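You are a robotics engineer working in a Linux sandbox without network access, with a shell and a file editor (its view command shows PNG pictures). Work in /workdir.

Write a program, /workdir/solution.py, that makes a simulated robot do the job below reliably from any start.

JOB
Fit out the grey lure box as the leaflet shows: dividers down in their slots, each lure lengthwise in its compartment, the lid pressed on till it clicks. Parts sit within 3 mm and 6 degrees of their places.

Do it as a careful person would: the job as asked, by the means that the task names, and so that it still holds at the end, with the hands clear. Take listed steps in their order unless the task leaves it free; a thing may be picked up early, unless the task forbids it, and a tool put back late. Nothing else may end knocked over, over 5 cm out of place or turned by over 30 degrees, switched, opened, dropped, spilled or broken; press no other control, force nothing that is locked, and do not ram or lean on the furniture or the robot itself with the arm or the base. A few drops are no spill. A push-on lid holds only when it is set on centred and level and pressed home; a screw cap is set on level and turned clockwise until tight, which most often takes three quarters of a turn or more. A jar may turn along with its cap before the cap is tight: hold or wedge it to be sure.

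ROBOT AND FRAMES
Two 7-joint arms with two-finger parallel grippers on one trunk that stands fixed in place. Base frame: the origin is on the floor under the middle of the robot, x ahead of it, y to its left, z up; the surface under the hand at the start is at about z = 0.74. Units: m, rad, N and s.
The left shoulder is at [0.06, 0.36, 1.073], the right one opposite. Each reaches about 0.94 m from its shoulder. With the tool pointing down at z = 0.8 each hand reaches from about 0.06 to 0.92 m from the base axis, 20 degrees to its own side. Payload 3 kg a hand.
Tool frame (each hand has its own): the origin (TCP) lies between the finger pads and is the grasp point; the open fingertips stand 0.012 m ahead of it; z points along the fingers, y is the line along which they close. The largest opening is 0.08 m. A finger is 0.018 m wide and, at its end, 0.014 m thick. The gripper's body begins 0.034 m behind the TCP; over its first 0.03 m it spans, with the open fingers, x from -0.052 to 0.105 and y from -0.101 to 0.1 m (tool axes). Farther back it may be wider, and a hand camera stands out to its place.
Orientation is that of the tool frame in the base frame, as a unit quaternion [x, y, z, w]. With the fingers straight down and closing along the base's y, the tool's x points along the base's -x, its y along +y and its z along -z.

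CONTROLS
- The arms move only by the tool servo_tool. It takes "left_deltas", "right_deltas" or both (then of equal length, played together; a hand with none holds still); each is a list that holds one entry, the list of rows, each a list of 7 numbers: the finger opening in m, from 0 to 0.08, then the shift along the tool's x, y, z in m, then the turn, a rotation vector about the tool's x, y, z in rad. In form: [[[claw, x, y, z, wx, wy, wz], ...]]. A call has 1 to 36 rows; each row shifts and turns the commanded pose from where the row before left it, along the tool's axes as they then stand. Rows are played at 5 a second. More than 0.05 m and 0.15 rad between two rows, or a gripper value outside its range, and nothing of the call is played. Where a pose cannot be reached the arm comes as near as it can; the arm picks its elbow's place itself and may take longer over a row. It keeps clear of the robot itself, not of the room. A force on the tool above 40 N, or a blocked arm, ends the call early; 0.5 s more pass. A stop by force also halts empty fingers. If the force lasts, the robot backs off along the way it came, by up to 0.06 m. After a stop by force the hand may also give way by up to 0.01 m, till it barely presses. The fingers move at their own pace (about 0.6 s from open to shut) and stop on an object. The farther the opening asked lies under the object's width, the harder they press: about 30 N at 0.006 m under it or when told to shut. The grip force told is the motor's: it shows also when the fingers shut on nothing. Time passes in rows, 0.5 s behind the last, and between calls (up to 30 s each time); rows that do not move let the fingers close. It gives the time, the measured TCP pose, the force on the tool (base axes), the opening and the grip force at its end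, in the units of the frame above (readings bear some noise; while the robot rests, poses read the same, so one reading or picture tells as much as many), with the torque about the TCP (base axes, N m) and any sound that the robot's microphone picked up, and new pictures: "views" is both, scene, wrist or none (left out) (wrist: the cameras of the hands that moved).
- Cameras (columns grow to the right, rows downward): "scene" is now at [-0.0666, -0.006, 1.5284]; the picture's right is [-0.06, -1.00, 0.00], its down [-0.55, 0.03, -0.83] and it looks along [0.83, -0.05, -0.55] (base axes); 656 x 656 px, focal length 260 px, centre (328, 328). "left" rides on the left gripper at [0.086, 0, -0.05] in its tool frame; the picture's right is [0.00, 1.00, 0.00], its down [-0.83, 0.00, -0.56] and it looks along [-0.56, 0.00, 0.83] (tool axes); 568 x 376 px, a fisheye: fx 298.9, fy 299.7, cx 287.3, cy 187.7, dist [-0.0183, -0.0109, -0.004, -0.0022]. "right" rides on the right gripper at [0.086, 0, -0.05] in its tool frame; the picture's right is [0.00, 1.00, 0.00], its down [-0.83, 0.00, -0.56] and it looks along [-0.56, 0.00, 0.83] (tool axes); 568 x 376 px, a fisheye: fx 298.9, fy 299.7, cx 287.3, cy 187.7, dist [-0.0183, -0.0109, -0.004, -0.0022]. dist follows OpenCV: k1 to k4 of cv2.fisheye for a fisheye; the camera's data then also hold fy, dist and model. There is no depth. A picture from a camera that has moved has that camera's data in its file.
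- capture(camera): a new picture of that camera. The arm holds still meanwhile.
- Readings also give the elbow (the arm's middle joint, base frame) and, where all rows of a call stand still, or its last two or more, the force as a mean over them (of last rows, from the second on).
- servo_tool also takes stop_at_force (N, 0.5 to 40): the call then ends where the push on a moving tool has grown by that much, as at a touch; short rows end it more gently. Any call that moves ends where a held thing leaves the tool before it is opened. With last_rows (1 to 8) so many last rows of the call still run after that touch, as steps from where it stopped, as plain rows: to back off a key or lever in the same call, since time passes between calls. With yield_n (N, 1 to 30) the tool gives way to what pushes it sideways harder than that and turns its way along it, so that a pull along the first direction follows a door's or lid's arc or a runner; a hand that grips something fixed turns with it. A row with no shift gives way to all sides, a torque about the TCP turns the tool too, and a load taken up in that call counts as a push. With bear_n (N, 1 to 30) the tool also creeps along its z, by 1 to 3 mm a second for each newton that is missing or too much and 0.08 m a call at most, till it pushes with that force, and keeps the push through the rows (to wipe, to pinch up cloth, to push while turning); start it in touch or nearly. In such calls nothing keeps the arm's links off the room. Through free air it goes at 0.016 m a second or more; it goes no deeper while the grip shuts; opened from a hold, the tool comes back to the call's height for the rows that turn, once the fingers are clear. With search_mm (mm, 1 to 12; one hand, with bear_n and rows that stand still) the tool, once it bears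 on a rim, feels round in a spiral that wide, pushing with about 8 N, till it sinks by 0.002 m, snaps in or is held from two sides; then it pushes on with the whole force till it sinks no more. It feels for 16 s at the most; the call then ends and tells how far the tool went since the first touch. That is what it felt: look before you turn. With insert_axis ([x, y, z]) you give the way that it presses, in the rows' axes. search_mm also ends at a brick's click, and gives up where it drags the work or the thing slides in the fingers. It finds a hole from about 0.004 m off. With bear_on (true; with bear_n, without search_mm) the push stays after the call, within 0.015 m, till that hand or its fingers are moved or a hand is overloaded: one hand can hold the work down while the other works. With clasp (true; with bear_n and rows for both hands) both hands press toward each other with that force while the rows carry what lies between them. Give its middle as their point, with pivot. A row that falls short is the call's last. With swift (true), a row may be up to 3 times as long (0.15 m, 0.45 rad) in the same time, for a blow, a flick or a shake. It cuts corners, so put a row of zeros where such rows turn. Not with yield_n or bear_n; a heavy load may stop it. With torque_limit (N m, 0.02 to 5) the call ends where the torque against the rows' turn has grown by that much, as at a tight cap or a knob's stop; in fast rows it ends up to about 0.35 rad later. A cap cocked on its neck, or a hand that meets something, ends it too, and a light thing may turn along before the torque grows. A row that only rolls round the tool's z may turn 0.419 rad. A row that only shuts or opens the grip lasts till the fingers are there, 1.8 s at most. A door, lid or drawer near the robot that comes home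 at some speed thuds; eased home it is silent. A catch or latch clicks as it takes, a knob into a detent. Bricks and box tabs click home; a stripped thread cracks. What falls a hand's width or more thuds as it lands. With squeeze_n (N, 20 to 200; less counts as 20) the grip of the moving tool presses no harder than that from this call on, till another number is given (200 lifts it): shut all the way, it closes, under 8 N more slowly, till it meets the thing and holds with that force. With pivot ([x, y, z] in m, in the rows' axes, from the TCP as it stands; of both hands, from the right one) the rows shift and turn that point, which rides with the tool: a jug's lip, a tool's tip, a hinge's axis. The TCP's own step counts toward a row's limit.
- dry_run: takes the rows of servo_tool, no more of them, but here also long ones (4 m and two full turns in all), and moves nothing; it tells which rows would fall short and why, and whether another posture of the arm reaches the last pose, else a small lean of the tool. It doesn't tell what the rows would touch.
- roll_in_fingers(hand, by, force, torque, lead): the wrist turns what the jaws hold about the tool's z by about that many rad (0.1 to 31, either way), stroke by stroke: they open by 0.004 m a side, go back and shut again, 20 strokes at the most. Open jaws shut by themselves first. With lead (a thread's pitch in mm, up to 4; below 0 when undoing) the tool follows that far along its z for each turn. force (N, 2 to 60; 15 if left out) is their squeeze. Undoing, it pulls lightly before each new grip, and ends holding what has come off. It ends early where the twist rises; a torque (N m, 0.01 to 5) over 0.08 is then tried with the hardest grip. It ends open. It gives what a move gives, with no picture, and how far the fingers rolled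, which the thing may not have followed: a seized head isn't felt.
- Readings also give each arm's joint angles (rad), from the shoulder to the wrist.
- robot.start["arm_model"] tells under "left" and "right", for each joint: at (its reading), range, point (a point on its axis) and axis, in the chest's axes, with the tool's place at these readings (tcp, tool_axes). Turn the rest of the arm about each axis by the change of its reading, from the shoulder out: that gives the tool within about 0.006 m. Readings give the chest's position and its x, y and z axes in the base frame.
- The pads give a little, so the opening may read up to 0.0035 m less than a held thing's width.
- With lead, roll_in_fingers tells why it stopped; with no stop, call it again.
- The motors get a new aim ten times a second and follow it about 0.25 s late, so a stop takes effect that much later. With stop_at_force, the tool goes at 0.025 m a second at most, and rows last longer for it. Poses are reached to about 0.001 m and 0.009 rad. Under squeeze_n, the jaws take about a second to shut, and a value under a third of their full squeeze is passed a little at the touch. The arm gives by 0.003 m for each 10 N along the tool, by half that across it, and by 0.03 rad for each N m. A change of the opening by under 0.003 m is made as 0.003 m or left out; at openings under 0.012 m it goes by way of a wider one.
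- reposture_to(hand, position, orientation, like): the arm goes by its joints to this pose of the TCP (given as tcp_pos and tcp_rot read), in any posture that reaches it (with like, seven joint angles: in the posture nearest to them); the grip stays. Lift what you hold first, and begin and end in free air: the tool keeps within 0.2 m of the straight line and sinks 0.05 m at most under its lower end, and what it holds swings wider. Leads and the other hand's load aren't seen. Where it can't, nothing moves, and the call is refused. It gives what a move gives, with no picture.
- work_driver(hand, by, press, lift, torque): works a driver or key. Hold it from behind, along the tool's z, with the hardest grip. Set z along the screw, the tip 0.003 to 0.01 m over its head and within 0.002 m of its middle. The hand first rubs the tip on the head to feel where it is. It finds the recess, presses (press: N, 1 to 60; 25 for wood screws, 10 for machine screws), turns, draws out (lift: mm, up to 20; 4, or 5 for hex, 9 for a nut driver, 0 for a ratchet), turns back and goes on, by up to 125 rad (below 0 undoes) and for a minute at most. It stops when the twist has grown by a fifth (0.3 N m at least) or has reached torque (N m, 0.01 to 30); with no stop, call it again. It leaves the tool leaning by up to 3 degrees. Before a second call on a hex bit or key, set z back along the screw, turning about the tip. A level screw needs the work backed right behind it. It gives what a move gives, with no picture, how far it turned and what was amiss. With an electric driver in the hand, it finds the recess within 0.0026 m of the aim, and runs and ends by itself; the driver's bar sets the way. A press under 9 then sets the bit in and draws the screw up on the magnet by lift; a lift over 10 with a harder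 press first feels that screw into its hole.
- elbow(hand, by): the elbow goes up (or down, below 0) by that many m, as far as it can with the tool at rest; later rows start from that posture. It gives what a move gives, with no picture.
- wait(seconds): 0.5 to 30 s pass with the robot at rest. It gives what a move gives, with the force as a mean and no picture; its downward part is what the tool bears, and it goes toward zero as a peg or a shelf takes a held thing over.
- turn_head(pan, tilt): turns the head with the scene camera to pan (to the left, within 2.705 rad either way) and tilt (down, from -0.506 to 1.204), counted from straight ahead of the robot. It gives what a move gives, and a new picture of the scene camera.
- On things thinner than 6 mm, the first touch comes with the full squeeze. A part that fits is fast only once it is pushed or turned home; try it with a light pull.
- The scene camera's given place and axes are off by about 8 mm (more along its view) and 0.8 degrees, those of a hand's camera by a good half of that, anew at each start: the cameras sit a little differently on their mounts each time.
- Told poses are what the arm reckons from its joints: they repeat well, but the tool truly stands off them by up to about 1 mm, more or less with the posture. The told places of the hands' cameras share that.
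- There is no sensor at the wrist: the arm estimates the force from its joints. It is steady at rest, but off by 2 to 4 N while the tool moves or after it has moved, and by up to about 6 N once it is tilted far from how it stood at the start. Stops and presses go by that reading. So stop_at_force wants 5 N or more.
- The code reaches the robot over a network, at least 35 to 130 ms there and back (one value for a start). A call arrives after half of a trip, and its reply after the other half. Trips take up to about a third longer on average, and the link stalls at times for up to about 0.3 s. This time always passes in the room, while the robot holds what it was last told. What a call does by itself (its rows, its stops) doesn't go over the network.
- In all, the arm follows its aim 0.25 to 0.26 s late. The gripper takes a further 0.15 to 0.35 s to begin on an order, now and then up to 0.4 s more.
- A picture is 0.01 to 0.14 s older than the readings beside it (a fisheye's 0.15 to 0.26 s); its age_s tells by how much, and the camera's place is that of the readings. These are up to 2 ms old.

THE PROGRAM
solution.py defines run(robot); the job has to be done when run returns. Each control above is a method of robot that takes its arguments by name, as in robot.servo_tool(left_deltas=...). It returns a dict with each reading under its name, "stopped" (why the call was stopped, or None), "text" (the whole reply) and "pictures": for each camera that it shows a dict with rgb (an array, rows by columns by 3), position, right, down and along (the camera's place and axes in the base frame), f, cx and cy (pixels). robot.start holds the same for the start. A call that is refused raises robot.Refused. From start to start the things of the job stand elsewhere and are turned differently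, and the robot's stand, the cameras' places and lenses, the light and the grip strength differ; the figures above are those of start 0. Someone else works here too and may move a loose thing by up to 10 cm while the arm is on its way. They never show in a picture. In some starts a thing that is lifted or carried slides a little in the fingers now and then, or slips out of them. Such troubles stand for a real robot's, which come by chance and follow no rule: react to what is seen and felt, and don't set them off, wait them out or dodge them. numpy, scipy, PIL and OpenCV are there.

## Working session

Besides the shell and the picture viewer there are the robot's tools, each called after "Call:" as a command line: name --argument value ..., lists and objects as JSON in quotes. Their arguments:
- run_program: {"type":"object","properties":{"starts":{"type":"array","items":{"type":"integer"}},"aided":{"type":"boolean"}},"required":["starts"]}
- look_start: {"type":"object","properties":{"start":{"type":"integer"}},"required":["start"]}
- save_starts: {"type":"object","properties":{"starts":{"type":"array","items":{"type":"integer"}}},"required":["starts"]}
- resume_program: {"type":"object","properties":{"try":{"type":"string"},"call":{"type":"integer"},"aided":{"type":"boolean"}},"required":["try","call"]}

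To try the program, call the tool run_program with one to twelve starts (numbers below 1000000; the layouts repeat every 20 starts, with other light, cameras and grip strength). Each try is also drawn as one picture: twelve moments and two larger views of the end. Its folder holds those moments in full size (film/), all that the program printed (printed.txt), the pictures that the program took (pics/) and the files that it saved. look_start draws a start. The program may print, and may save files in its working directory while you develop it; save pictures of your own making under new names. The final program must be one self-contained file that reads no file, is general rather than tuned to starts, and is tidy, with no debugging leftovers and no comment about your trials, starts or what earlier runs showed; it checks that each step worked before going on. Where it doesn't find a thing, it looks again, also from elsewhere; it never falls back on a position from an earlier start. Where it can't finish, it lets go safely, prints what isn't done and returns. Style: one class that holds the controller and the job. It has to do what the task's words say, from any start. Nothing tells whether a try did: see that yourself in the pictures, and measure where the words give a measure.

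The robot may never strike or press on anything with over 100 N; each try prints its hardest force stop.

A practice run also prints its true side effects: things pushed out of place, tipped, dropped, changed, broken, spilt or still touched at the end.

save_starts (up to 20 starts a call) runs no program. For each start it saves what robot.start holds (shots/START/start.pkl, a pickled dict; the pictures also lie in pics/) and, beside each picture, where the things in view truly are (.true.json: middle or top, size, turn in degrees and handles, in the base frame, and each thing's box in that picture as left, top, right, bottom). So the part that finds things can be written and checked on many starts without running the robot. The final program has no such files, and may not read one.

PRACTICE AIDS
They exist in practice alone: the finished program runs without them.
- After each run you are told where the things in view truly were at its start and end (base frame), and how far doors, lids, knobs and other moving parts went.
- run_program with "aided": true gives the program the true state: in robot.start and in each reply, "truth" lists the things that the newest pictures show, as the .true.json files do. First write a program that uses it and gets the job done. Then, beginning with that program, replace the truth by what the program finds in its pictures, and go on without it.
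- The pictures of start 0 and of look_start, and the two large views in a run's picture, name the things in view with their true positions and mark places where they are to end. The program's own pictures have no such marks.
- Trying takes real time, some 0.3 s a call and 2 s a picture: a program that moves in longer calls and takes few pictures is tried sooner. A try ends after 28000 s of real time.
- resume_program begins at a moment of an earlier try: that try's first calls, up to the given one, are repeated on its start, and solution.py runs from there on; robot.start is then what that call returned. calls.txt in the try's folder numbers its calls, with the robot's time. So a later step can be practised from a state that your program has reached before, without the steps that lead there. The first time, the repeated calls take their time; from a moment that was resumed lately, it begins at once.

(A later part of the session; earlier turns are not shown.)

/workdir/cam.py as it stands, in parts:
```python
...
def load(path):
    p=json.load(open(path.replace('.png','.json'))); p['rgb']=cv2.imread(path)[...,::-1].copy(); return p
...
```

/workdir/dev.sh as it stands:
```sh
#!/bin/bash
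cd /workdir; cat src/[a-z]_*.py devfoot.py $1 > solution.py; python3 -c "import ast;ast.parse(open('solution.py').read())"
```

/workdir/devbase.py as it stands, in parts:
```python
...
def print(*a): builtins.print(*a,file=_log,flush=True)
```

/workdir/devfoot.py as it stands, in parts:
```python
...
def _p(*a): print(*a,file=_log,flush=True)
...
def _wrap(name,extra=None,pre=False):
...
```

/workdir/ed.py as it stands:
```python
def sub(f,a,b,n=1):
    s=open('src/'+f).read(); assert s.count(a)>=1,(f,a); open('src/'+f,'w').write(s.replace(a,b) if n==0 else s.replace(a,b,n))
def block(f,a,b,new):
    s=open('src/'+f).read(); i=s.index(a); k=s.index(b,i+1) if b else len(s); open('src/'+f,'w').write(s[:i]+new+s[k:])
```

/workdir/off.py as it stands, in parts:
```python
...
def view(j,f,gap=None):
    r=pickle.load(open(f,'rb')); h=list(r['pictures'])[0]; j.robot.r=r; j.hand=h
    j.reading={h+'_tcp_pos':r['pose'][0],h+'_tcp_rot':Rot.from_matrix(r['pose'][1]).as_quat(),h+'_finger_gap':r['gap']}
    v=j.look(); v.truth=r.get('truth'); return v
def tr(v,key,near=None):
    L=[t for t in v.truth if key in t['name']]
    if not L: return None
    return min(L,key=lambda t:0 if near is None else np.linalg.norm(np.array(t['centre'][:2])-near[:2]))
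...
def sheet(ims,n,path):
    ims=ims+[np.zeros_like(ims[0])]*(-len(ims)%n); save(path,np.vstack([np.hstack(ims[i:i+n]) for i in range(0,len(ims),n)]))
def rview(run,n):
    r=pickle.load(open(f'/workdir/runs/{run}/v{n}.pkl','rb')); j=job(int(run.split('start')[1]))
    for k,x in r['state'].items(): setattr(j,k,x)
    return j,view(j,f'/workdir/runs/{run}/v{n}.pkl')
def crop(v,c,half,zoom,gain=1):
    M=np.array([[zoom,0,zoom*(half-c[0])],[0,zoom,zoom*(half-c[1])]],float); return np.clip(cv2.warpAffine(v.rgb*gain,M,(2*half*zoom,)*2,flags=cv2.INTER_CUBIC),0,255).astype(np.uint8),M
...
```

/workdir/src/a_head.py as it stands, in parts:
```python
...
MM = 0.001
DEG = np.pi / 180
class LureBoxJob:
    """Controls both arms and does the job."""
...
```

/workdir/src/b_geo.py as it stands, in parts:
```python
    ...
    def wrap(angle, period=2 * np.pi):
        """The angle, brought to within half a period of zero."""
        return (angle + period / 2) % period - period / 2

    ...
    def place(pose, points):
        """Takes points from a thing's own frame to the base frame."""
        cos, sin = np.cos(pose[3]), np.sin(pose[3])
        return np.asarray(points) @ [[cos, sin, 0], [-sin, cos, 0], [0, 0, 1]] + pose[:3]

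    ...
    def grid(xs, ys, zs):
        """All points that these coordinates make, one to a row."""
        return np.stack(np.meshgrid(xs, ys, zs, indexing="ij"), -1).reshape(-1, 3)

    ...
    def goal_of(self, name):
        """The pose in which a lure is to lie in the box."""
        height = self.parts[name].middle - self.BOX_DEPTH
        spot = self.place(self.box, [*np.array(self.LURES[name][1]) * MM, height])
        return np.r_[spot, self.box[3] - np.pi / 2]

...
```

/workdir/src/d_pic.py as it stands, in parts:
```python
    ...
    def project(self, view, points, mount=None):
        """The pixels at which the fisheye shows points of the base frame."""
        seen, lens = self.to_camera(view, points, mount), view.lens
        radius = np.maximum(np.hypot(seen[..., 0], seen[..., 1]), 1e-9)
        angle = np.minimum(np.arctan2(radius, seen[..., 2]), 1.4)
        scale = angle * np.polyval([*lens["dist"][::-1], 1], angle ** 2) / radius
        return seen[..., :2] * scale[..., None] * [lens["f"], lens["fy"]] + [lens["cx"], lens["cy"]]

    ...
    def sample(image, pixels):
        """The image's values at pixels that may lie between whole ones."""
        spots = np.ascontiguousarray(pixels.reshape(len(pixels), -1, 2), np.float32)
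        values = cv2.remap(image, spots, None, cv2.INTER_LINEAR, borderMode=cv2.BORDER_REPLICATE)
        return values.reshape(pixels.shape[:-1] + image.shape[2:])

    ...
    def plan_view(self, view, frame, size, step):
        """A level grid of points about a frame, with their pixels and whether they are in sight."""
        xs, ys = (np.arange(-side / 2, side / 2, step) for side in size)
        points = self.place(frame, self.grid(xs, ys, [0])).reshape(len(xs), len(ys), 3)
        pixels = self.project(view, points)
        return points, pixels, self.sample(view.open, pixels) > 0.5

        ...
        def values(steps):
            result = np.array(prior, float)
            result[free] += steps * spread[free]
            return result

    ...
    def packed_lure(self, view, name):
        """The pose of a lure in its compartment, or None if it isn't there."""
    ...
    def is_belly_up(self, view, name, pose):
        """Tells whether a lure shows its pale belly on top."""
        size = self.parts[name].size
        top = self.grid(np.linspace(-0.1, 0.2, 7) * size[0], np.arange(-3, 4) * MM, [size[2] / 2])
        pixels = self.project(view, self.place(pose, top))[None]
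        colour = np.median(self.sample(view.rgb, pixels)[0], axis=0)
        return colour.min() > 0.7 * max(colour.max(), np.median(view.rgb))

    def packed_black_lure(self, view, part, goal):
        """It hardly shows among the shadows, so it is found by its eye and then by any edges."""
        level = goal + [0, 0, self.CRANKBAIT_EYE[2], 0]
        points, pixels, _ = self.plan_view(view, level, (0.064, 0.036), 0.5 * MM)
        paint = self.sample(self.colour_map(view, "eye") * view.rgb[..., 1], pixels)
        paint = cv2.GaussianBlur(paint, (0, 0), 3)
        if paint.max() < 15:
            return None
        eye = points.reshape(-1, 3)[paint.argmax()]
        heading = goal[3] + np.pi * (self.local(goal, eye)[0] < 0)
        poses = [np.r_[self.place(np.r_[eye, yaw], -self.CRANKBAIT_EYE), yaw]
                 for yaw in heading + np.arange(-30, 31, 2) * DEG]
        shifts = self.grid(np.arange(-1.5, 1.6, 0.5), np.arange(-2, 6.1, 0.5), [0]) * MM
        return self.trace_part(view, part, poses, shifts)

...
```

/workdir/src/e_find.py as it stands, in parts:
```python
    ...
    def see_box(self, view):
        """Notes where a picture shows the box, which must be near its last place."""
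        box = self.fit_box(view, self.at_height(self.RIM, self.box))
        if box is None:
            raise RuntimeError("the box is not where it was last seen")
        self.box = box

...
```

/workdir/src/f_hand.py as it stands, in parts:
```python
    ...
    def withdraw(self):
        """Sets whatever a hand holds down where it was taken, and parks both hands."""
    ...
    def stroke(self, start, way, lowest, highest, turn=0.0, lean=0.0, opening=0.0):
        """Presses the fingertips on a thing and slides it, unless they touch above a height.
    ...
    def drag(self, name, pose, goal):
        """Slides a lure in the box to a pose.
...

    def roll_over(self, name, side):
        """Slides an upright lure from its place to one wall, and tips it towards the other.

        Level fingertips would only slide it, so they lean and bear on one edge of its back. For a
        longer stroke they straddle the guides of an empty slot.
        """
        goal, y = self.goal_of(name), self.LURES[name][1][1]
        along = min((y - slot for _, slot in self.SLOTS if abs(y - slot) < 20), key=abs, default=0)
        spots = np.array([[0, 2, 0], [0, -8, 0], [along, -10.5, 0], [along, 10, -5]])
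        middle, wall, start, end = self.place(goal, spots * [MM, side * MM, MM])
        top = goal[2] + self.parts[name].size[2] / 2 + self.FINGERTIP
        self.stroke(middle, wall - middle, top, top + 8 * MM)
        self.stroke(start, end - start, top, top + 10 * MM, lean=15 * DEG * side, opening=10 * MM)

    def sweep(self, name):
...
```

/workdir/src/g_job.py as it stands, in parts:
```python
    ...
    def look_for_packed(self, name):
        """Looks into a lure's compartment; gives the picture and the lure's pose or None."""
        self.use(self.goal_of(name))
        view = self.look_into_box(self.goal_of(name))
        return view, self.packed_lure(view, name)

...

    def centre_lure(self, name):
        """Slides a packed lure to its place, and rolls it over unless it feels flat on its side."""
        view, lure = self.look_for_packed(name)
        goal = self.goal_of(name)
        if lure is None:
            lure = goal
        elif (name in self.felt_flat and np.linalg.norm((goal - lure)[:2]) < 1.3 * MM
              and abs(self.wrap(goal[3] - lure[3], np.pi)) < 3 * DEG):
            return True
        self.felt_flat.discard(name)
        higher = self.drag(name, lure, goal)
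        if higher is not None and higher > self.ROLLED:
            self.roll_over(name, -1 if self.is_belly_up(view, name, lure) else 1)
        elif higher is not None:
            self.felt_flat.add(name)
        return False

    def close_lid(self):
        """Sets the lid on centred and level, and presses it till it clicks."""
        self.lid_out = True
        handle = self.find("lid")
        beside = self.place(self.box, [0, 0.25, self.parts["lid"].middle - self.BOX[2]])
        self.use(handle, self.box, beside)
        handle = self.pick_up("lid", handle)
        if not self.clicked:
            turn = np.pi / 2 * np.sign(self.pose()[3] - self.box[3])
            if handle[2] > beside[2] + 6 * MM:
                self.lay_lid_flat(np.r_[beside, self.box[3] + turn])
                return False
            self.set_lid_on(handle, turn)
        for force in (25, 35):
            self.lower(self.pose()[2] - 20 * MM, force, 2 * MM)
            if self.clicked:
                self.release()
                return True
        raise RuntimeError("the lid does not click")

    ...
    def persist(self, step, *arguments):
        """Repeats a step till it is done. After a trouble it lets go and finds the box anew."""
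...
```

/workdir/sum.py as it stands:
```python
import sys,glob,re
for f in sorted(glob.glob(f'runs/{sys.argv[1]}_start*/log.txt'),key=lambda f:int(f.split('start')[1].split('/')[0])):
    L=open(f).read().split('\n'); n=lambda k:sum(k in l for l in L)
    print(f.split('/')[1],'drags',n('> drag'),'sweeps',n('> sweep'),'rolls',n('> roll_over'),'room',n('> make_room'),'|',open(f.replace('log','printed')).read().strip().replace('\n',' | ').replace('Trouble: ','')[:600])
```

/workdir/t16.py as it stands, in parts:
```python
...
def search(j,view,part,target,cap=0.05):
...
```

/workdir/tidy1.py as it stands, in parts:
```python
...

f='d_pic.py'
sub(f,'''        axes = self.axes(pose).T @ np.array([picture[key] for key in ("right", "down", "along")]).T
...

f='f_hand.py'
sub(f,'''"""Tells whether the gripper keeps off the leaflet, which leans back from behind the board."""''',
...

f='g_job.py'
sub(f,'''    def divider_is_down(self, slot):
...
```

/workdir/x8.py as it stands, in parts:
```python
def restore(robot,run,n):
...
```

```bash
cd /workdir && python3 sum.py 061 | cut -c1-70; for s in 123 126; do grep -n -E 'purple' runs/061_start$s/log.txt | cut -c1-200; done; cat > t52.py <<'E'
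from off import *
import re
ims=[]
for s in (123,126):
    run=f'061_start{s}'
    L=open(f'runs/{run}/log.txt').read()
    n0=int(re.search(r'seat_in_hand \(v(\d+), purple',L).group(1))
    ns=[n0-2,n0-1,n0]+[int(x) for x in re.findall(r'packed_lure \(v(\d+), purple',L)][-1:]
    for n in ns:
        j,v=rview(run,n); t=tr(v,'purple'); c=j.project(v,np.array([t['centre']]))[0]
        ims.append(crop(v,c,140,1)[0])
sheet(ims,4,'v/o.png')
E
python3 t52.py
```

```text
061_start120 drags 9 sweeps 0 rolls 0 room 1 | The box is fitted out.
061_start121 drags 9 sweeps 0 rolls 0 room 1 | the divider slid in the
061_start122 drags 8 sweeps 0 rolls 0 room 1 | The box is fitted out.
061_start123 drags 8 sweeps 0 rolls 1 room 2 | the red left the finger
061_start124 drags 7 sweeps 0 rolls 0 room 1 | The box is fitted out.
061_start125 drags 8 sweeps 0 rolls 0 room 1 | The box is fitted out.
061_start126 drags 7 sweeps 0 rolls 0 room 1 | the lid slid in the fin
061_start127 drags 9 sweeps 0 rolls 0 room 1 | The box is fitted out.
061_start128 drags 7 sweeps 0 rolls 0 room 1 | The box is fitted out.
061_start129 drags 7 sweeps 0 rolls 0 room 1 | The box is fitted out.
061_start130 drags 7 sweeps 0 rolls 0 room 1 | the red does not show w
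061_start131 drags 7 sweeps 0 rolls 0 room 1 | The box is fitted out.
63:> pack_lure (purple) t 124.9 right q [0.2 0.6 0.3] max q1 0.78
64: - find (purple) = [130.6 -68.5 762.5 -90.3] 
67: - pick_up (purple, [130.6 -68.5 762.5 -90.3]) = [130.8 -67.8 763.1 -90.2] gap 0.0182
68: - seat_in_hand (v37, purple, [  -5.     0.4    4.4 3141.6]) = [  -5.5    1.2    4.4 3141.6] TRUE est-true [-1.   2.   0.1] rel.box [131. -69.] yaw -5.0 tilt 90 z [0.754, 0.771]
69: - seat_in_hand (v38, purple, [  -5.5    1.2    4.4 3141.6], [-0. -0. -0.  0.  0.  0.  0.]) = [  -4.6    1.1    4.4 3141.6] TRUE est-true [-1.2  1.1  1.5] rel.box [  0. -54.] yaw -13.0 tilt 90 z [0
71: - packed_lure (v39, purple) = [ -1.  -50.8 767.4 -75.8] err [-1.   2.2  0.  14.2] TRUE est-true [-1.2 -0.5 -0.6] rel.box [  0. -50.] yaw -166.0 tilt 90 z [0.755, 0.78]
160:> centre_lure (purple) t 383.4 left q [0.5 0.7 0.1] max q1 0.78
162: - packed_lure (v77, purple) = [ -1.9 -50.1 767.3 -75. ] err [-2.   2.9  0.  14.9] TRUE est-true [-1.8  0.7 -0.7] rel.box [ -1. -50.] yaw -166.0 tilt 90 z [0.755, 0.78]
163: > drag (purple, [ -1.9 -50.1 767.3 -75. ], [  0.1 -53.  767.3 -89.9]) t 384.9 left q [0.5 0.9 0.1] max q1 0.78
166: - is_belly_up (v77, purple, [ -1.9 -50.1 767.3 -75. ]) = False 
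167: > roll_over (purple, 1) t 394.2 left q [0.6 0.7 0.1] max q1 0.78
171:> centre_lure (purple) t 411.1 left q [0.5 0.8 0.1] max q1 0.78
173: - packed_lure (v78, purple) = [  8.9 -52.9 767.6 -83.8] err [8.7 0.1 0.  6. ] TRUE est-true [-0.2 -0.3  1.6] rel.box [  8. -52.] yaw 95.0 tilt 90 z [0.758, 0.775]
174: > drag (purple, [  8.9 -52.9 767.6 -83.8], [  0.2 -53.  767.6 -89.8]) t 412.1 left q [0.5 0.9 0.1] max q1 0.78
178:> centre_lure (purple) t 422.0 left q [0.6 0.7 0.1] max q1 0.78
180: - packed_lure (v79, purple) = [  0.  -53.5 766.3 -89.9] err [-0.1 -0.5 -0.  -0. ] TRUE est-true [-1.1  1.2  0.3] rel.box [  0. -53.] yaw 97.0 tilt 90 z [0.758, 0.775]
49:> pack_lure (purple) t 98.5 left q [0.3 0.5 0.4] max q1 0.90
50: - find (purple) = [132.8 -69.7 762.5 -89.9] 
53: - pick_up (purple, [132.8 -69.7 762.5 -89.9]) = [132.1 -70.2 763.3 -89.7] gap 0.0182
54: - seat_in_hand (v25, purple, [4.8 0.2 4.4 0. ]) = [ 4.5 -0.5  4.4  0. ] TRUE est-true [ 0.1 -0.5  0.3] rel.box [132. -70.] yaw -179.0 tilt 90 z [0.754, 0.771]
55: - seat_in_hand (v26, purple, [ 4.5 -0.5  4.4  0. ], [-0. -0. -0.  0.  0.  0.  0.]) = [ 5.2 -0.6  4.4  0. ] TRUE est-true [-0.7  0.5  1.4] rel.box [  1. -53.] yaw -105.0 tilt 90 z [0.8, 0.818]
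57: - packed_lure (v27, purple) = [ -6.5 -56.9 768.1 261.7] err [ -6.6  -3.9  -0.  351.7] TRUE est-true [-0.7 -0.4  2.1] rel.box [ -6. -57.] yaw 1.0 tilt 90 z [0.758, 0.775]
129:> centre_lure (purple) t 317.0 left q [0.4 0.5 0.3] max q1 0.90
131: - packed_lure (v64, purple) = [ -6.6 -56.7 767.9 261.8] err [ -6.7  -3.7  -0.  351.7] TRUE est-true [-1.  -0.3  1.9] rel.box [ -6. -57.] yaw 106.0 tilt 90 z [0.758, 0.775]
132: > drag (purple, [ -6.6 -56.7 767.9 261.8], [  0.1 -53.  767.9 -89.9]) t 318.4 left q [0.5 0.6 0.3] max q1 0.90
136:> centre_lure (purple) t 328.2 left q [0.6 0.5 0.2] max q1 0.90
138: - packed_lure (v65, purple) = [  0.  -53.5 768.1 -90.4] err [-0.  -0.5  0.  -0.5] TRUE est-true [-0.2  0.3  2.1] rel.box [  0. -54.] yaw 107.0 tilt 90 z [0.758, 0.775]
```

View /workdir/v/o.png

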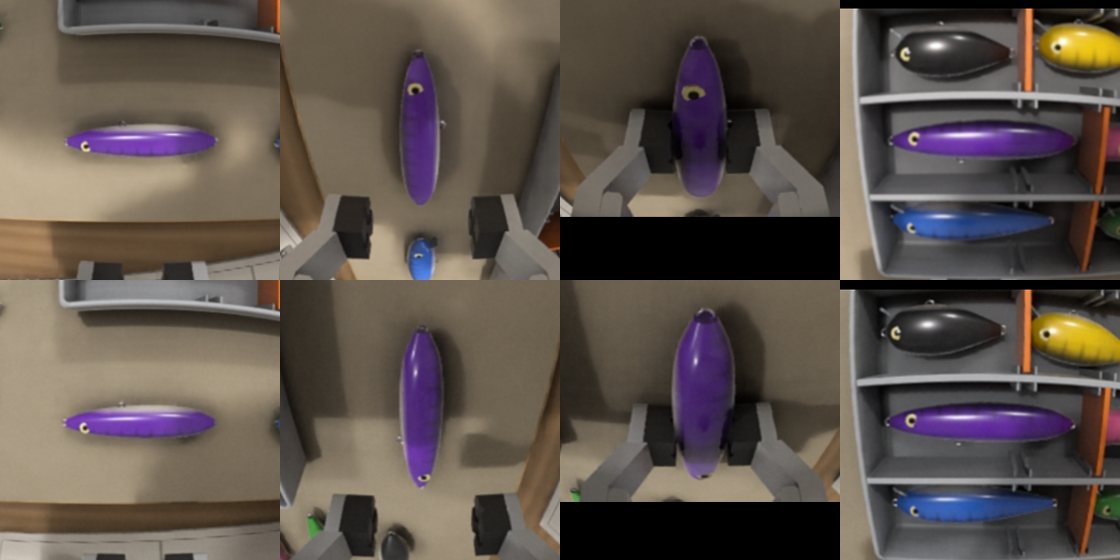

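```bash
cd /workdir && cat > t53.py <<'E'
import glob,re,collections
C=collections.Counter();F=[]
for f in sorted(glob.glob('runs/0[3456]*_start*/log.txt')):
    if int(f[5:8])<36: continue
    last={}
    for m in re.finditer(r'packed_lure \(v(\d+), (\w+)\) = \[.*?yaw (\S+) tilt (\d+) z \[(\S+), (\S+)\]',open(f).read()):
        last[m.group(2)]=(int(m.group(1)),float(m.group(3)),float(m.group(6)))
    for k,(n,y,z) in last.items():
        C[k]+=1
        if not -135<y<-45: F.append((f[5:-8],k,n,y,z))
print(C); print(F)
E
python3 t53.py; python3 - <<'E'
import pickle
r=pickle.load(open('/workdir/runs/061_start126/v65.pkl','rb'))
print([t for t in r['truth'] if 'purple' in t['name'] or 'blue' in t['name']])
E
```

```text
Counter({'yellow': 53, 'red': 52, 'purple': 47, 'blue': 47, 'green': 47, 'pink': 47, 'black': 47})
[('041_start11', 'black', 92, 104.0, 0.776), ('042_start17', 'red', 147, 2.0, 0.784), ('049_start8', 'red', 120, 2.0, 0.782), ('050_start8', 'red', 9, 0.0, 0.782), ('054_start111', 'yellow', 97, 3.0, 0.782), ('055_start111', 'yellow', 21, 5.0, 0.782), ('056_start111', 'yellow', 1, 5.0, 0.782), ('057_start111', 'yellow', 10, -177.0, 0.776), ('061_start123', 'purple', 79, 97.0, 0.775), ('061_start126', 'purple', 65, 107.0, 0.775)]
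[{'name': 'blue minnow lure', 'centre': [0.516, -0.057, 0.766], 'size': [0.016, 0.021, 0.087], 'yaw': -72.0, 'tilt': 90, 'foot_top_z': [0.758, 0.774]}, {'name': 'purple pencil lure', 'centre': [0.472, -0.054, 0.766], 'size': [0.017, 0.019, 0.092], 'yaw': 107.0, 'tilt': 90, 'foot_top_z': [0.758, 0.775]}]
```

```bash
cd /workdir && cat > t54.py <<'E'
from off import *
import re,random
def cases(lo=49):
    A=[]
    for f in sorted(glob.glob('runs/0[456]*_start*/log.txt')):
        if int(f[5:8])<41 or 43<=int(f[5:8])<49: continue
        for m in re.finditer(r'packed_lure \(v(\d+), (\w+)\) = \[.*?yaw (\S+) tilt (\d+) z \[(\S+), (\S+)\]',open(f).read()):
            A.append((f[5:-8],int(m.group(1)),m.group(2),float(m.group(3)),float(m.group(6))))
    return A
def plan(run,n,name):
    j,v=rview(run,n); pose=j.packed_lure(v,name); part=j.parts[name]
    fr=pose+[0,0,part.size[2]*0.35,0]
    pts,px,_=j.plan_view(v,fr,(0.1,0.036),0.0004)
    im=np.clip(j.sample(v.rgb,px)*1.2,0,255).astype(np.uint8).transpose(1,0,2).copy()
    im[45,::6]=(0,255,255)
    return im
if __name__=='__main__':
    A=cases(); last={}
    for a in A: last[a[0],a[2]]=a
    random.seed(1); ims=[]
    for name in LureBoxJob.LURES:
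        L=[a for a in last.values() if a[2]==name and -135<a[3]<-45]
        ims+=[plan(*a[:3]) for a in random.sample(L,4)]
    ims+=[plan(*a) for a in [('041_start11',92,'black'),('057_start111',10,'yellow'),('061_start123',79,'purple'),('061_start126',65,'purple'),('061_start123',77,'purple'),('054_start111',97,'yellow'),('049_start8',120,'red'),('061_start126',27,'purple')]]
    sheet(ims,4,'v/o.png')
E
python3 t54.py
```

```text
(no output)
```

View /workdir/v/o.png

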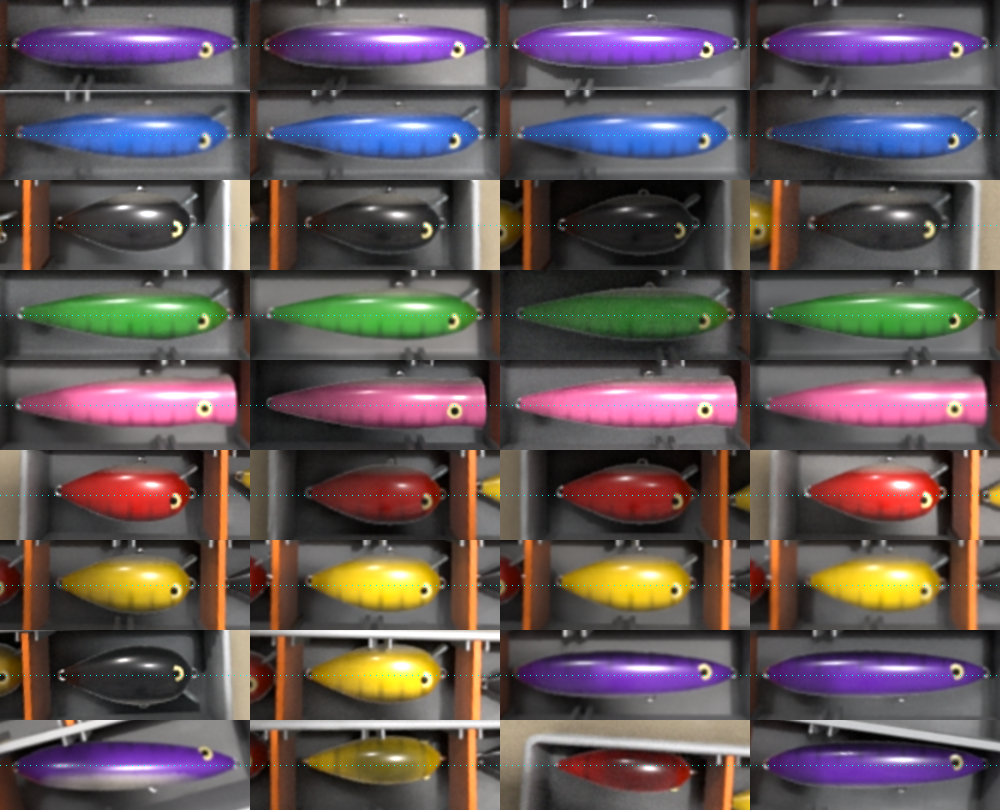

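```bash
cd /workdir && python3 - <<'E'
from ed import *
sub('d_pic.py','''    def packed_black_lure(self, view, part, goal):''','''    def eye_offset(self, view, name, pose):
        """How far to the left of a lure's axis its eye shows: a yellow ring round a black pupil."""
        size = self.parts[name].size
        spots = self.grid(np.arange(-3, 3.1, 0.25), np.arange(-4, 4.1, 0.25), [0]) * MM
        spots += size * [0.37, 0, 0.35]
        turn = np.arange(0, 360, 30) * DEG
        ring = np.c_[np.cos(turn), np.sin(turn), 0 * turn] * 2.2 * MM
        yellow = np.maximum(view.rgb[..., :2].min(-1) - view.rgb[..., 2], 0)
        rims, pupils = (self.sample(yellow, self.project(view, self.place(pose, points))).mean(1)
                        for points in (spots[:, None] + ring, spots[:, None] + ring / 4))
        return spots[np.argmax(rims - pupils), 1]

    def packed_black_lure(self, view, part, goal):''')
E
cat > t55.py <<'E'
from t54 import *
from multiprocessing import Pool
cv2.setNumThreads(1)
def one(a):
    j,v=rview(a[0],a[1]); p=j.packed_lure(v,a[2])
    if p is None: return None
    g=j.goal_of(a[2]); back=abs(j.wrap(p[3]-g[3]))>1.5
    return a+(round(j.eye_offset(v,a[2],p)*1000,2),bool(back),round(np.linalg.norm((p-g)[:2])*1000,1))
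with Pool() as P: R=[r for r in P.map(one,cases(),8) if r]
for name in LureBoxJob.LURES:
    L=[r for r in R if r[2]==name and r[4]<0.7775 and r[7]<1.5]
    print(name,len(L),np.percentile([r[5] for r in L],[0,5,25,50,75,100]),'back',sum(r[6] for r in L))
    print('   ',[(r[0],r[1],r[3],float(r[5]),r[6]) for r in L if r[5]<0.7 or r[6]][:10])
E
python3 t55.py
```

```text
purple 80 [-1.25  1.25  1.5   1.5   1.5   1.75] back 0
    [('061_start123', 79, 97.0, -1.0, False), ('061_start126', 65, 107.0, -1.25, False)]
blue 54 [1.75 1.75 1.75 1.75 2.   2.  ] back 0
    []
black 57 [-0.25 -0.25  0.75  1.25  1.75  2.5 ] back 0
    [('042_start14', 72, -78.0, -0.25, False), ('042_start9', 66, 85.0, 0.5, False), ('042_start9', 94, -80.0, -0.25, False), ('049_start19', 42, -6.0, 0.5, False), ('053_start101', 74, -82.0, 0.25, False), ('053_start105', 68, -76.0, -0.25, False), ('053_start106', 76, -80.0, 0.5, False), ('054_start112', 71, -78.0, 0.25, False), ('054_start113', 76, -75.0, 0.5, False), ('060_start112', 69, -79.0, -0.25, False)]
green 47 [2.   2.   2.   2.25 2.25 2.25] back 0
    []
pink 48 [1.   1.   1.25 1.5  1.75 2.5 ] back 0
    []
red 55 [1.5  1.75 2.   2.   2.25 2.5 ] back 0
    []
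yellow 55 [1.5  1.75 2.   2.   2.25 2.5 ] back 0
    []
```

```bash
cd /workdir && cat > t56.py <<'E'
from t54 import *
from multiprocessing import Pool
cv2.setNumThreads(1)
def one(a):
    j,v=rview(a[0],a[1]); p=j.packed_lure(v,a[2])
    if p is None: return None
    size=j.parts['black'].size
    spots=j.grid(np.arange(-5,5.1,.25),np.arange(-6,6.1,.25),[0])*MM+size*[0.37,0,0.35]
    y=np.maximum(v.rgb[...,:2].min(-1)-v.rgb[...,2],0)
    w=j.sample(y,j.project(v,j.place(p,spots))[None])[0]; w=np.maximum(w-w.max()*0.4,0)
    t=tr(v,'black')
    return a+(round(float(w@spots[:,1]/w.sum()*1000),1),round(float(j.eye_offset(v,'black',p)*1000),2),round(float(np.linalg.norm((p-j.goal_of('black'))[:2])*1000),1))
with Pool() as P: R=[r for r in P.map(one,[a for a in cases() if a[2]=='black'],4) if r]
R=[r for r in R if r[4]<0.7775]
print(len(R),np.percentile([r[5] for r in R],[0,5,25,50,75,100]))
R.sort(key=lambda r:r[5]); print([r[:2]+r[3:] for r in R[:12]])
sheet([plan(*r[:3]) for r in R[:12]],4,'v/o.png')
E
python3 t56.py
```

```text
163 [-2.1 -0.5  0.8  1.6  2.1  3.8]
[('042_start8', 46, -92.0, 0.776, -2.1, -1.75, 5.4), ('061_start123', 49, 92.0, 0.776, -1.5, -1.25, 9.5), ('054_start109', 43, 87.0, 0.776, -1.2, -1.0, 7.7), ('041_start11', 92, 104.0, 0.776, -1.1, -0.75, 2.0), ('053_start100', 43, 160.0, 0.776, -0.9, -1.25, 6.2), ('054_start113', 44, 104.0, 0.776, -0.9, -1.0, 8.0), ('061_start122', 47, -1.0, 0.776, -0.8, -0.75, 2.8), ('060_start117', 40, -165.0, 0.776, -0.7, -0.75, 6.9), ('041_start11', 91, 108.0, 0.776, -0.5, -0.5, 8.7), ('042_start4', 45, 21.0, 0.776, -0.5, -0.5, 4.3), ('061_start129', 43, -92.0, 0.776, -0.5, -0.5, 6.2), ('049_start8', 96, -74.0, 0.776, -0.4, -0.75, 4.8)]
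```

View /workdir/v/o.png

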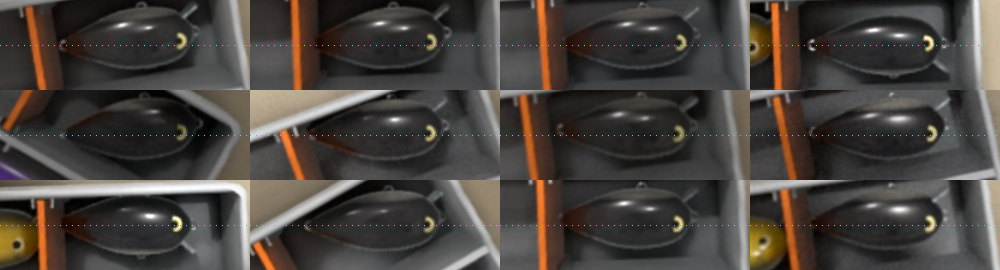

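```bash
cd /workdir && cat x6.py; echo ------; cat x7.py; echo ------; grep -n 'capture' runs/061_start126/calls.txt | sed -n '63,67p' | cut -c1-120; head -3 runs/061_start126/calls.txt | cut -c1-150;  grep -n 'capture' runs/061_start123/calls.txt | sed -n '77,79p' | cut -c1-120
```

```text
def restore(robot,run,n):
    r=pickle.load(open(f'/workdir/runs/{run}/v{n}.pkl','rb'))
    LureBoxJob.told_mount=lambda s,h:r['state']['mount'][h]
    j=LureBoxJob(robot)
    for k,x in r['state'].items(): setattr(j,k,x)
    j.calibrated=set(j.balance); j.box_home=j.box
    for h in j.SIDE: j.opening[h]=0 if robot.start[h+'_grip_force']>5 else robot.start[h+'_finger_gap']
    return j
------

def run(robot):
    j=restore(robot,*(('054_start111',82) if robot.start['time_s']<500 else ('049_start8',103)))
    j.TRIES=8
    for n in (('yellow',) if robot.start['time_s']<500 else ('red','yellow')): print(j.persist(j.centre_lure,n))
    print(j.persist(j.close_lid))
    j.withdraw()
------
229:229 317.1 s capture
231:231 318.5 s capture
239:239 329.5 s capture
241:241 331.0 s capture
249:249 341.7 s capture
1 1.0 s servo_tool
2 3.0 s servo_tool
3 4.0 s servo_tool
278:278 385.0 s capture
296:296 412.2 s capture
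304:304 423.3 s capture
```

```bash
cd /workdir && python3 - <<'E'
from ed import *
sub('f_hand.py','''    def roll_over(self, name, side):
        """Slides an upright lure from its place to one wall, and tips it towards the other.
''','''    def roll_over(self, name, side, upright=True):
        """Slides a lure from its place to one wall, and tips it towards the other.
''')
sub('f_hand.py','''        self.stroke(middle, wall - middle, top, top + 8 * MM)
        self.stroke(start, end - start, top, top + 10 * MM, lean=15 * DEG * side, opening=10 * MM)
''','''        lowest = top if upright else top - 6 * MM
        self.stroke(middle, wall - middle, lowest, top + 8 * MM)
        self.stroke(start, end - start, lowest, top + 10 * MM, 0, 15 * DEG * side, 10 * MM)
''')
block('g_job.py','''    def centre_lure(self, name):''','''    def close_lid(self):''','''    def centre_lure(self, name):
        """Slides a packed lure to its place, and rolls it over unless it lies on its right side."""
        view, lure = self.look_for_packed(name)
        goal = self.goal_of(name)
        if lure is None:
            lure = goal
        elif (name in self.felt_flat and np.linalg.norm((goal - lure)[:2]) < 1.3 * MM
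              and abs(self.wrap(goal[3] - lure[3], np.pi)) < 3 * DEG):
            if name == "black" or self.eye_offset(view, name, lure) > 0:
                return True
            self.felt_flat.discard(name)
            self.roll_over(name, 1, upright=False)
            return False
        self.felt_flat.discard(name)
        higher = self.drag(name, lure, goal)
        if higher is not None and higher > self.ROLLED:
            self.roll_over(name, -1 if self.is_belly_up(view, name, lure) else 1)
        elif higher is not None:
            self.felt_flat.add(name)
        return False

''')
E
cat > x7.py <<'E'

_wrap('eye_offset')
def run(robot):
    j=restore(robot,*(('061_start126',65) if robot.start['time_s']<400 else ('061_start123',79)))
    j.TRIES=10; j.felt_flat.add('purple')
    print(j.persist(j.centre_lure,'purple'))
    j.withdraw()
E
cat x6.py x7.py > x8.py; ./dev.sh x8.py
```

```text
(no output)
```

Call:
resume_program --try "runs/061_start126" --call 239 --aided true

```text
start 126: the program ran to its end; ended at 492 s after 112 calls; force stops 0; side effects: none; picture: runs/062_start126/film.png
truly, at the start (base frame, m): orange divider middle [0.408, -0.165, 0.771], turned -90.0 degrees; orange divider middle [0.408, -0.207, 0.771], turned -90.0 degrees; orange divider middle [0.408, -0.249, 0.771], turned -90.0 degrees; orange divider middle [0.408, -0.291, 0.771], turned -90.0 degrees; green minnow lure middle [0.53, -0.195, 0.762], turned -76.0 degrees; blue minnow lure middle [0.605, 0.06, 0.762], turned -76.0 degrees; pink popper lure middle [0.475, -0.195, 0.763], turned -88.0 degrees; purple pencil lure middle [0.605, -0.07, 0.762], turned -76.0 degrees; red crankbait lure middle [0.475, -0.305, 0.763], turned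 -81.0 degrees; yellow crankbait lure middle [0.625, 0.17, 0.763], turned -81.0 degrees; black crankbait lure middle [0.585, -0.195, 0.763], turned -81.0 degrees; clear lid middle [0.48, 0.252, 0.767], turned -90.0 degrees; lure box leaflet middle [0.795, 0.017, 0.873], turned -88.0 degrees; lure packing board middle [0.52, 0.0, 0.753], turned -90.0 degrees; grey lure box middle [0.475, 0.0, 0.771], turned -90.0 degrees
truly, at the end (base frame, m): orange divider middle [0.514, -0.001, 0.772], turned -91.0 degrees; orange divider middle [0.47, 0.0, 0.772], turned -91.0 degrees; orange divider middle [0.426, 0.036, 0.772], turned -91.0 degrees; orange divider middle [0.425, -0.035, 0.772], turned -91.0 degrees; green minnow lure middle [0.515, 0.046, 0.766], turned -75.0 degrees; blue minnow lure middle [0.513, -0.057, 0.766], turned -74.0 degrees; pink popper lure middle [0.47, 0.048, 0.767], turned -89.0 degrees; purple pencil lure middle [0.47, -0.054, 0.766], turned 106.0 degrees; red crankbait lure middle [0.425, 0.069, 0.767], turned -83.0 degrees; yellow crankbait lure middle [0.43, -0.005, 0.767], turned -89.0 degrees; black crankbait lure middle [0.426, -0.07, 0.767], turned -82.0 degrees; clear lid middle [0.48, 0.252, 0.767], turned -90.0 degrees
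False
```

```bash
cd /workdir && grep -v see_box runs/062_start126/log.txt | cut -c1-190 | head -30; python3 - <<'E'
import cv2,glob,numpy as np
print(sorted(glob.glob('/workdir/runs/062_start126/film/*'))[:3])
E
```

```text
> centre_lure (purple) t 329.5 left q [0.5 0.6 0.2] max q1 0.00
 - packed_lure (v1, purple) = [  0.  -53.4 768.  -90.5] err [-0.  -0.4  0.  -0.5] TRUE est-true [-0.2 -0.   2. ] rel.box [  0. -54.] yaw 107.0 tilt 90 z [0.758, 0.775]
 - eye_offset (v1, purple, [  0.  -53.4 768.  -90.5]) = -0.00125 
 > roll_over (purple, 1) t 330.5 left q [0.5 0.6 0.2] max q1 0.47
  - lower (0.7825, 5, 0.003) = True at [  3.  -52.9 787.8   0.1   0.1  -0.1] F [-0.6, 0.0, -0.1] 
  - lower (0.7825, 5, 0.003) = True at [ -6.8 -36.2 789.5   0.   14.7   0.2] F [-0.5, 0.7, -0.5] 
< centre_lure  = False 
> centre_lure (purple) t 350.4 left q [0.5 0.5 0.3] max q1 0.63
 - packed_lure (v2, purple) = [ -6.7 -53.9 768.2 -95.5] err [-6.8 -0.9  0.  -5.6] TRUE est-true [-0.9 -0.5  2.2] rel.box [ -6. -54.] yaw 109.0 tilt 90 z [0.758, 0.775]
 > drag (purple, [ -6.7 -53.9 768.2 -95.5], [  0.1 -53.  768.2 -89.9]) t 351.6 left q [0.5 0.6 0.2] max q1 0.63
  - lower (0.7827, 5, 0.003) = True at [ -3.1 -54.  787.8  -2.6   0.1   0.1] F [-0.9, 1.2, -0.8] 
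 < drag  = -0.0009253 
< centre_lure  = False 
> centre_lure (purple) t 361.0 left q [0.6 0.5 0.2] max q1 0.64
 - packed_lure (v3, purple) = [  0.3 -52.5 768.3 -89.9] err [ 0.3  0.5 -0.   0.1] TRUE est-true [-1.8  0.   2.3] rel.box [  1. -52.] yaw 107.0 tilt 90 z [0.758, 0.775]
 - eye_offset (v3, purple, [  0.3 -52.5 768.3 -89.9]) = -0.001 
 > roll_over (purple, 1) t 362.2 left q [0.5 0.6 0.2] max q1 0.64
  - lower (0.7828, 5, 0.003) = True at [  2.3 -53.2 787.6  -0.2  -0.1   0. ] F [0.6, 1.2, 0.6] 
  - lower (0.7828, 5, 0.003) = True at [ -7.  -36.  789.5   0.3  14.9  -0.1] F [1.1, 1.4, 0.2] 
< centre_lure  = False 
> centre_lure (purple) t 382.8 left q [0.5 0.5 0.2] max q1 0.64
 - packed_lure (v4, purple) = [ -6.  -51.4 767.8 263.3] err [ -5.7   1.6   0.  353.7] TRUE est-true [-0.1 -0.3  1.8] rel.box [ -6. -51.] yaw 106.0 tilt 90 z [0.758, 0.775]
 > drag (purple, [ -6.  -51.4 767.8 263.3], [ -0.3 -53.  767.8 -90.4]) t 383.8 left q [0.5 0.6 0.2] max q1 0.64
  - lower (0.7823, 5, 0.003) = True at [ -2.3 -52.5 787.7  -3.4   0.2   0.1] F [0.5, 1.4, 0.8] 
 < drag  = -0.0006099 
< centre_lure  = False 
> centre_lure (purple) t 393.1 left q [0.6 0.5 0.1] max q1 0.66
 - packed_lure (v5, purple) = [ -1.1 -52.2 767.5 -90.6] err [-0.7  0.8 -0.  -0.2] TRUE est-true [-1.   0.1  1.5] rel.box [ -1. -52.] yaw 107.0 tilt 90 z [0.758, 0.775]
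 - eye_offset (v5, purple, [ -1.1 -52.2 767.5 -90.6]) = -0.00125 
 > roll_over (purple, 1) t 394.3 left q [0.5 0.6 0.2] max q1 0.66
['/workdir/runs/062_start126/film/00_0s.png', '/workdir/runs/062_start126/film/01_26s.png', '/workdir/runs/062_start126/film/02_50s.png']
```

```bash
cd /workdir && cat > x7.py <<'E'

_wrap('eye_offset')
def run(robot):
    j=restore(robot,'061_start126',65); name='purple'
    for x0,x1,lean,sink,along in ((-10.5,11,15,-5,17.7),(-11,12,8,-2,17.7),(-11,12,25,-8,17.7),(-11,12,-12,2,17.7),(-11,12,0,0,17.7)):
        v,lure=j.look_for_packed(name); goal=j.goal_of(name)
        top=goal[2]+j.parts[name].size[2]/2+j.FINGERTIP
        if j.eye_offset(v,name,lure)>0: break
        j.drag(name,lure,goal)
        s,e=j.place(goal,np.array([[along,x0,0],[along,x1,sink]])*MM*[-1,1,1])
        _p('VARIANT',x0,x1,lean,sink)
        j.stroke(s,e-s,top-6*MM,top+10*MM,0,lean*DEG,10*MM)
    j.look_for_packed(name)
    j.withdraw()
E
cat x6.py x7.py > x8.py; ./dev.sh x8.py
```

```text
(no output)
```

Call:
resume_program --try "runs/061_start126" --call 239 --aided true

```text
start 126: the program ran to its end; ended at 436 s after 74 calls; force stops 0; side effects: none; picture: runs/063_start126/film.png
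truly, at the start (base frame, m): orange divider middle [0.408, -0.165, 0.771], turned -90.0 degrees; orange divider middle [0.408, -0.207, 0.771], turned -90.0 degrees; orange divider middle [0.408, -0.249, 0.771], turned -90.0 degrees; orange divider middle [0.408, -0.291, 0.771], turned -90.0 degrees; green minnow lure middle [0.53, -0.195, 0.762], turned -76.0 degrees; blue minnow lure middle [0.605, 0.06, 0.762], turned -76.0 degrees; pink popper lure middle [0.475, -0.195, 0.763], turned -88.0 degrees; purple pencil lure middle [0.605, -0.07, 0.762], turned -76.0 degrees; red crankbait lure middle [0.475, -0.305, 0.763], turned -81.0 degrees; yellow crankbait lure middle [0.625, 0.17, 0.763], turned -81.0 degrees; black crankbait lure middle [0.585, -0.195, 0.763], turned -81.0 degrees; clear lid middle [0.48, 0.252, 0.767], turned -90.0 degrees; lure box leaflet middle [0.795, 0.017, 0.873], turned -88.0 degrees; lure packing board middle [0.52, 0.0, 0.753], turned -90.0 degrees; grey lure box middle [0.475, 0.0, 0.771], turned -90.0 degrees
truly, at the end (base frame, m): orange divider middle [0.518, 0.0, 0.772], turned -89.0 degrees; orange divider middle [0.474, 0.0, 0.772], turned -89.0 degrees; orange divider middle [0.43, 0.034, 0.772], turned -89.0 degrees; orange divider middle [0.431, -0.036, 0.772], turned -89.0 degrees; green minnow lure middle [0.518, 0.047, 0.766], turned -79.0 degrees; blue minnow lure middle [0.519, -0.056, 0.766], turned -78.0 degrees; pink popper lure middle [0.473, 0.048, 0.767], turned -88.0 degrees; purple pencil lure middle [0.483, -0.053, 0.766], turned 108.0 degrees; red crankbait lure middle [0.428, 0.068, 0.767], turned -86.0 degrees; yellow crankbait lure middle [0.434, -0.007, 0.767], turned -92.0 degrees; black crankbait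 lure middle [0.431, -0.072, 0.767], turned -80.0 degrees; clear lid middle [0.48, 0.252, 0.767], turned -90.0 degrees
```

```bash
cd /workdir && grep -v -E 'see_box|drag' runs/063_start126/log.txt | sed -E 's/TRUE est-true \[[^]]*\]//; s/= \[[^]]*\] err//' | cut -c1-150 | head -40
```

```text
- packed_lure (v1, purple)  [-0.  -0.3 -0.  -0.5]  rel.box [  0. -54.] yaw 107.0 tilt 90 z [0.758, 0.775]
- eye_offset (v1, purple, [  0.  -53.3 768.  -90.5]) = -0.00125 
 - lower (0.7825, 5, 0.003) = True at [  0.7 -52.9 787.8  -0.3   0.1  -0.2] F [-0.9, 0.4, -0.3] 
VARIANT -10.5 11 15 -5
- lower (0.7825, 5, 0.003) = True at [ -6.5 -35.6 789.7  -0.   14.9  -0.2] F [0.2, 0.9, 0.2] 
- packed_lure (v2, purple)  [ 5.6 -0.3  0.   0.9]  rel.box [  5. -54.] yaw 103.0 tilt 90 z [0.758, 0.775]
- eye_offset (v2, purple, [  5.9 -53.3 768.  -88.8]) = -0.00125 
 - lower (0.7825, 5, 0.003) = True at [  3.1 -53.5 787.9   0.8   0.1   0.2] F [-0.6, 1.1, 0.6] 
VARIANT -11 12 8 -2
- lower (0.7825, 5, 0.003) = True at [ -9.6 -35.5 799.1   0.5   7.8   0. ] F [-1.7, 1.7, 1.0] 
- packed_lure (v3, purple)  [-0.1  0.1  0.   0.2]  rel.box [  0. -53.] yaw 108.0 tilt 90 z [0.758, 0.775]
- eye_offset (v3, purple, [  0.1 -52.9 768.2 -89.6]) = -0.00125 
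 - lower (0.7827, 5, 0.003) = True at [  0.7 -53.4 787.8   0.3   0.3   0.1] F [1.5, 1.7, 0.0] 
VARIANT -11 12 25 -8
- lower (0.7827, 5, 0.003) = True at [ -5.5 -35.6 790.4   0.5  25.1   0.2] F [1.2, 1.8, 0.3] 
- packed_lure (v4, purple)  [ 8.  -1.7 -0.   0.2]  rel.box [  8. -55.] yaw 100.0 tilt 90 z [0.758, 0.775]
- eye_offset (v4, purple, [  8.1 -54.7 768.1 -89.7]) = -0.00125 
 - lower (0.7826, 5, 0.003) = True at [  3.3 -53.2 787.9   0.    0.1   0.3] F [-1.4, 0.9, 2.6] 
VARIANT -11 12 -12 2
- lower (0.7826, 5, 0.003) = True at [-12.4 -35.2 794.2   0.3 -11.8   0.1] F [-0.5, 1.4, 0.7] 
- packed_lure (v5, purple)  [-0.3  0.7 -0.   0.7]  rel.box [  0. -52.] yaw 109.0 tilt 90 z [0.758, 0.775]
- eye_offset (v5, purple, [  0.  -52.3 768.  -89. ]) = -0.00125 
 - lower (0.7825, 5, 0.003) = True at [ -0.3 -53.2 787.8   0.5   0.    0. ] F [1.7, 0.9, 0.6] 
VARIANT -11 12 0 0
- lower (0.7825, 5, 0.003) = True at [-10.2 -35.8 787.8   0.5   0.    0. ] F [1.1, 1.9, 1.9] 
- packed_lure (v6, purple)  [ 7.7  0.  -0.   3. ]  rel.box [  8. -53.] yaw 108.0 tilt 90 z [0.758, 0.775]
> withdraw () t 429.1 left q [0.5 0.6 0.2] max q1 0.82
```

```bash
cd /workdir && cat > t57.py <<'E'
import glob,re,collections,numpy as np
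D=collections.defaultdict(list)
for f in sorted(glob.glob('runs/0[456]*_start*/log.txt')):
    if int(f[5:8]) not in (41,42,49,53,54,60,61): continue
    s=open(f).read()
    for m in re.finditer(r'seat_in_hand \(v\d+, (\w+), \[[^]]*\], \[[^]]*\]\) = \[([^]]*)\].*\n(?: - see_box.*\n)? - packed_lure \(v\d+, \w+\) = (None|\[[^]]*\] err \[([^]]*)\].*z \[(\S+), (\S+)\])',s):
        seat=np.array(m.group(2).split(),float)
        if m.group(3)=='None': D[m.group(1)].append((f[5:-8],seat,None,None)); continue
        e=np.array(m.group(4).split(),float); e[3]=(e[3]+90)%180-90
        D[m.group(1)].append((f[5:-8],seat,e,float(m.group(6))))
for k,L in D.items():
    E=np.array([l[2] for l in L if l[2] is not None])
    print(k,len(L),'none',sum(l[2] is None for l in L),'|x| pct',np.percentile(abs(E[:,0]),[50,75,90,100]).round(1),'|yaw|',np.percentile(abs(E[:,3]),[50,75,90,100]).round(1),'high',sum(l[3] is not None and l[3]>0.778 for l in L))
print([(l[0][:3]+l[0][9:],int(l[1][3]>0),None if l[2] is None else (float(l[2][0]),round(float(l[2][3])))) for l in D['purple']])
E
python3 t57.py
```

```text
purple 47 none 0 |x| pct [0.4 0.8 1.1 6.6] |yaw| [ 0.4  0.5  2.2 14.2] high 1
blue 47 none 0 |x| pct [0.7 1.1 2.3 6.9] |yaw| [ 0.4  3.   7.1 21.4] high 3
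green 47 none 0 |x| pct [0.6 2.  3.8 7. ] |yaw| [ 0.6  4.9 10.3 14.9] high 0
pink 47 none 0 |x| pct [0.7 1.  1.6 5.9] |yaw| [ 0.7  1.2  3.1 10.4] high 1
red 47 none 1 |x| pct [2.2 4.3 5.7 6.2] |yaw| [ 3.8  7.8 17.7 23.5] high 2
yellow 47 none 1 |x| pct [1.4 2.8 3.9 5.2] |yaw| [ 2.5  7.9 13.5 22.5] high 2
black 47 none 1 |x| pct [1.7 2.9 6.1 8. ] |yaw| [ 2.  6. 11. 30.] high 0
[('04111', 0, (-0.3, 0)), ('04116', 1, (0.4, 0)), ('04119', 0, (-1.1, 3)), ('0412', 0, (0.3, -1)), ('04214', 1, (-0.6, 0)), ('04217', 0, (0.1, 0)), ('04218', 0, (-0.2, 0)), ('0424', 1, (-0.1, 0)), ('0428', 0, (0.5, 0)), ('0429', 0, (0.2, 0)), ('04911', 0, (-0.2, 5)), ('04917', 0, (0.9, 0)), ('04919', 0, (0.4, 0)), ('0498', 0, (0.5, 0)), ('053100', 1, (0.4, 0)), ('053101', 0, (-1.1, 0)), ('053102', 0, (-0.3, 0)), ('053103', 1, (-0.3, 1)), ('053105', 0, (-0.1, 1)), ('053106', 0, (0.0, 0)), ('054104', 1, (-5.0, -9)), ('054107', 0, (-0.4, 0)), ('054108', 0, (0.1, 0)), ('054109', 0, (0.6, 0)), ('054110', 0, (0.2, 0)), ('054111', 0, (-0.2, 0)), ('054112', 0, (-0.6, 0)), ('054113', 0, (1.2, 0)), ('060112', 0, (-0.4, 0)), ('060114', 1, (0.2, 0)), ('060115', 0, (0.2, 0)), ('060116', 1, (0.3, 0)), ('060117', 0, (0.5, 0)), ('060118', 0, (-1.2, 0)), ('060119', 0, (1.0, 0)), ('061120', 1, (1.0, 1)), ('061121', 0, (0.8, 0)), ('061122', 0, (-0.7, 0)), ('061123', 1, (-1.0, 14)), ('061124', 1, (-0.3, 0)), ('061125', 0, (1.1, 0)), ('061126', 0, (-6.6, -8)), ('061127', 0, (-1.5, 0)), ('061128', 0, (-0.4, -2)), ('061129', 0, (0.0, 0)), ('061130', 0, (-0.5, 0)), ('061131', 0, (-0.3, 0))]
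```

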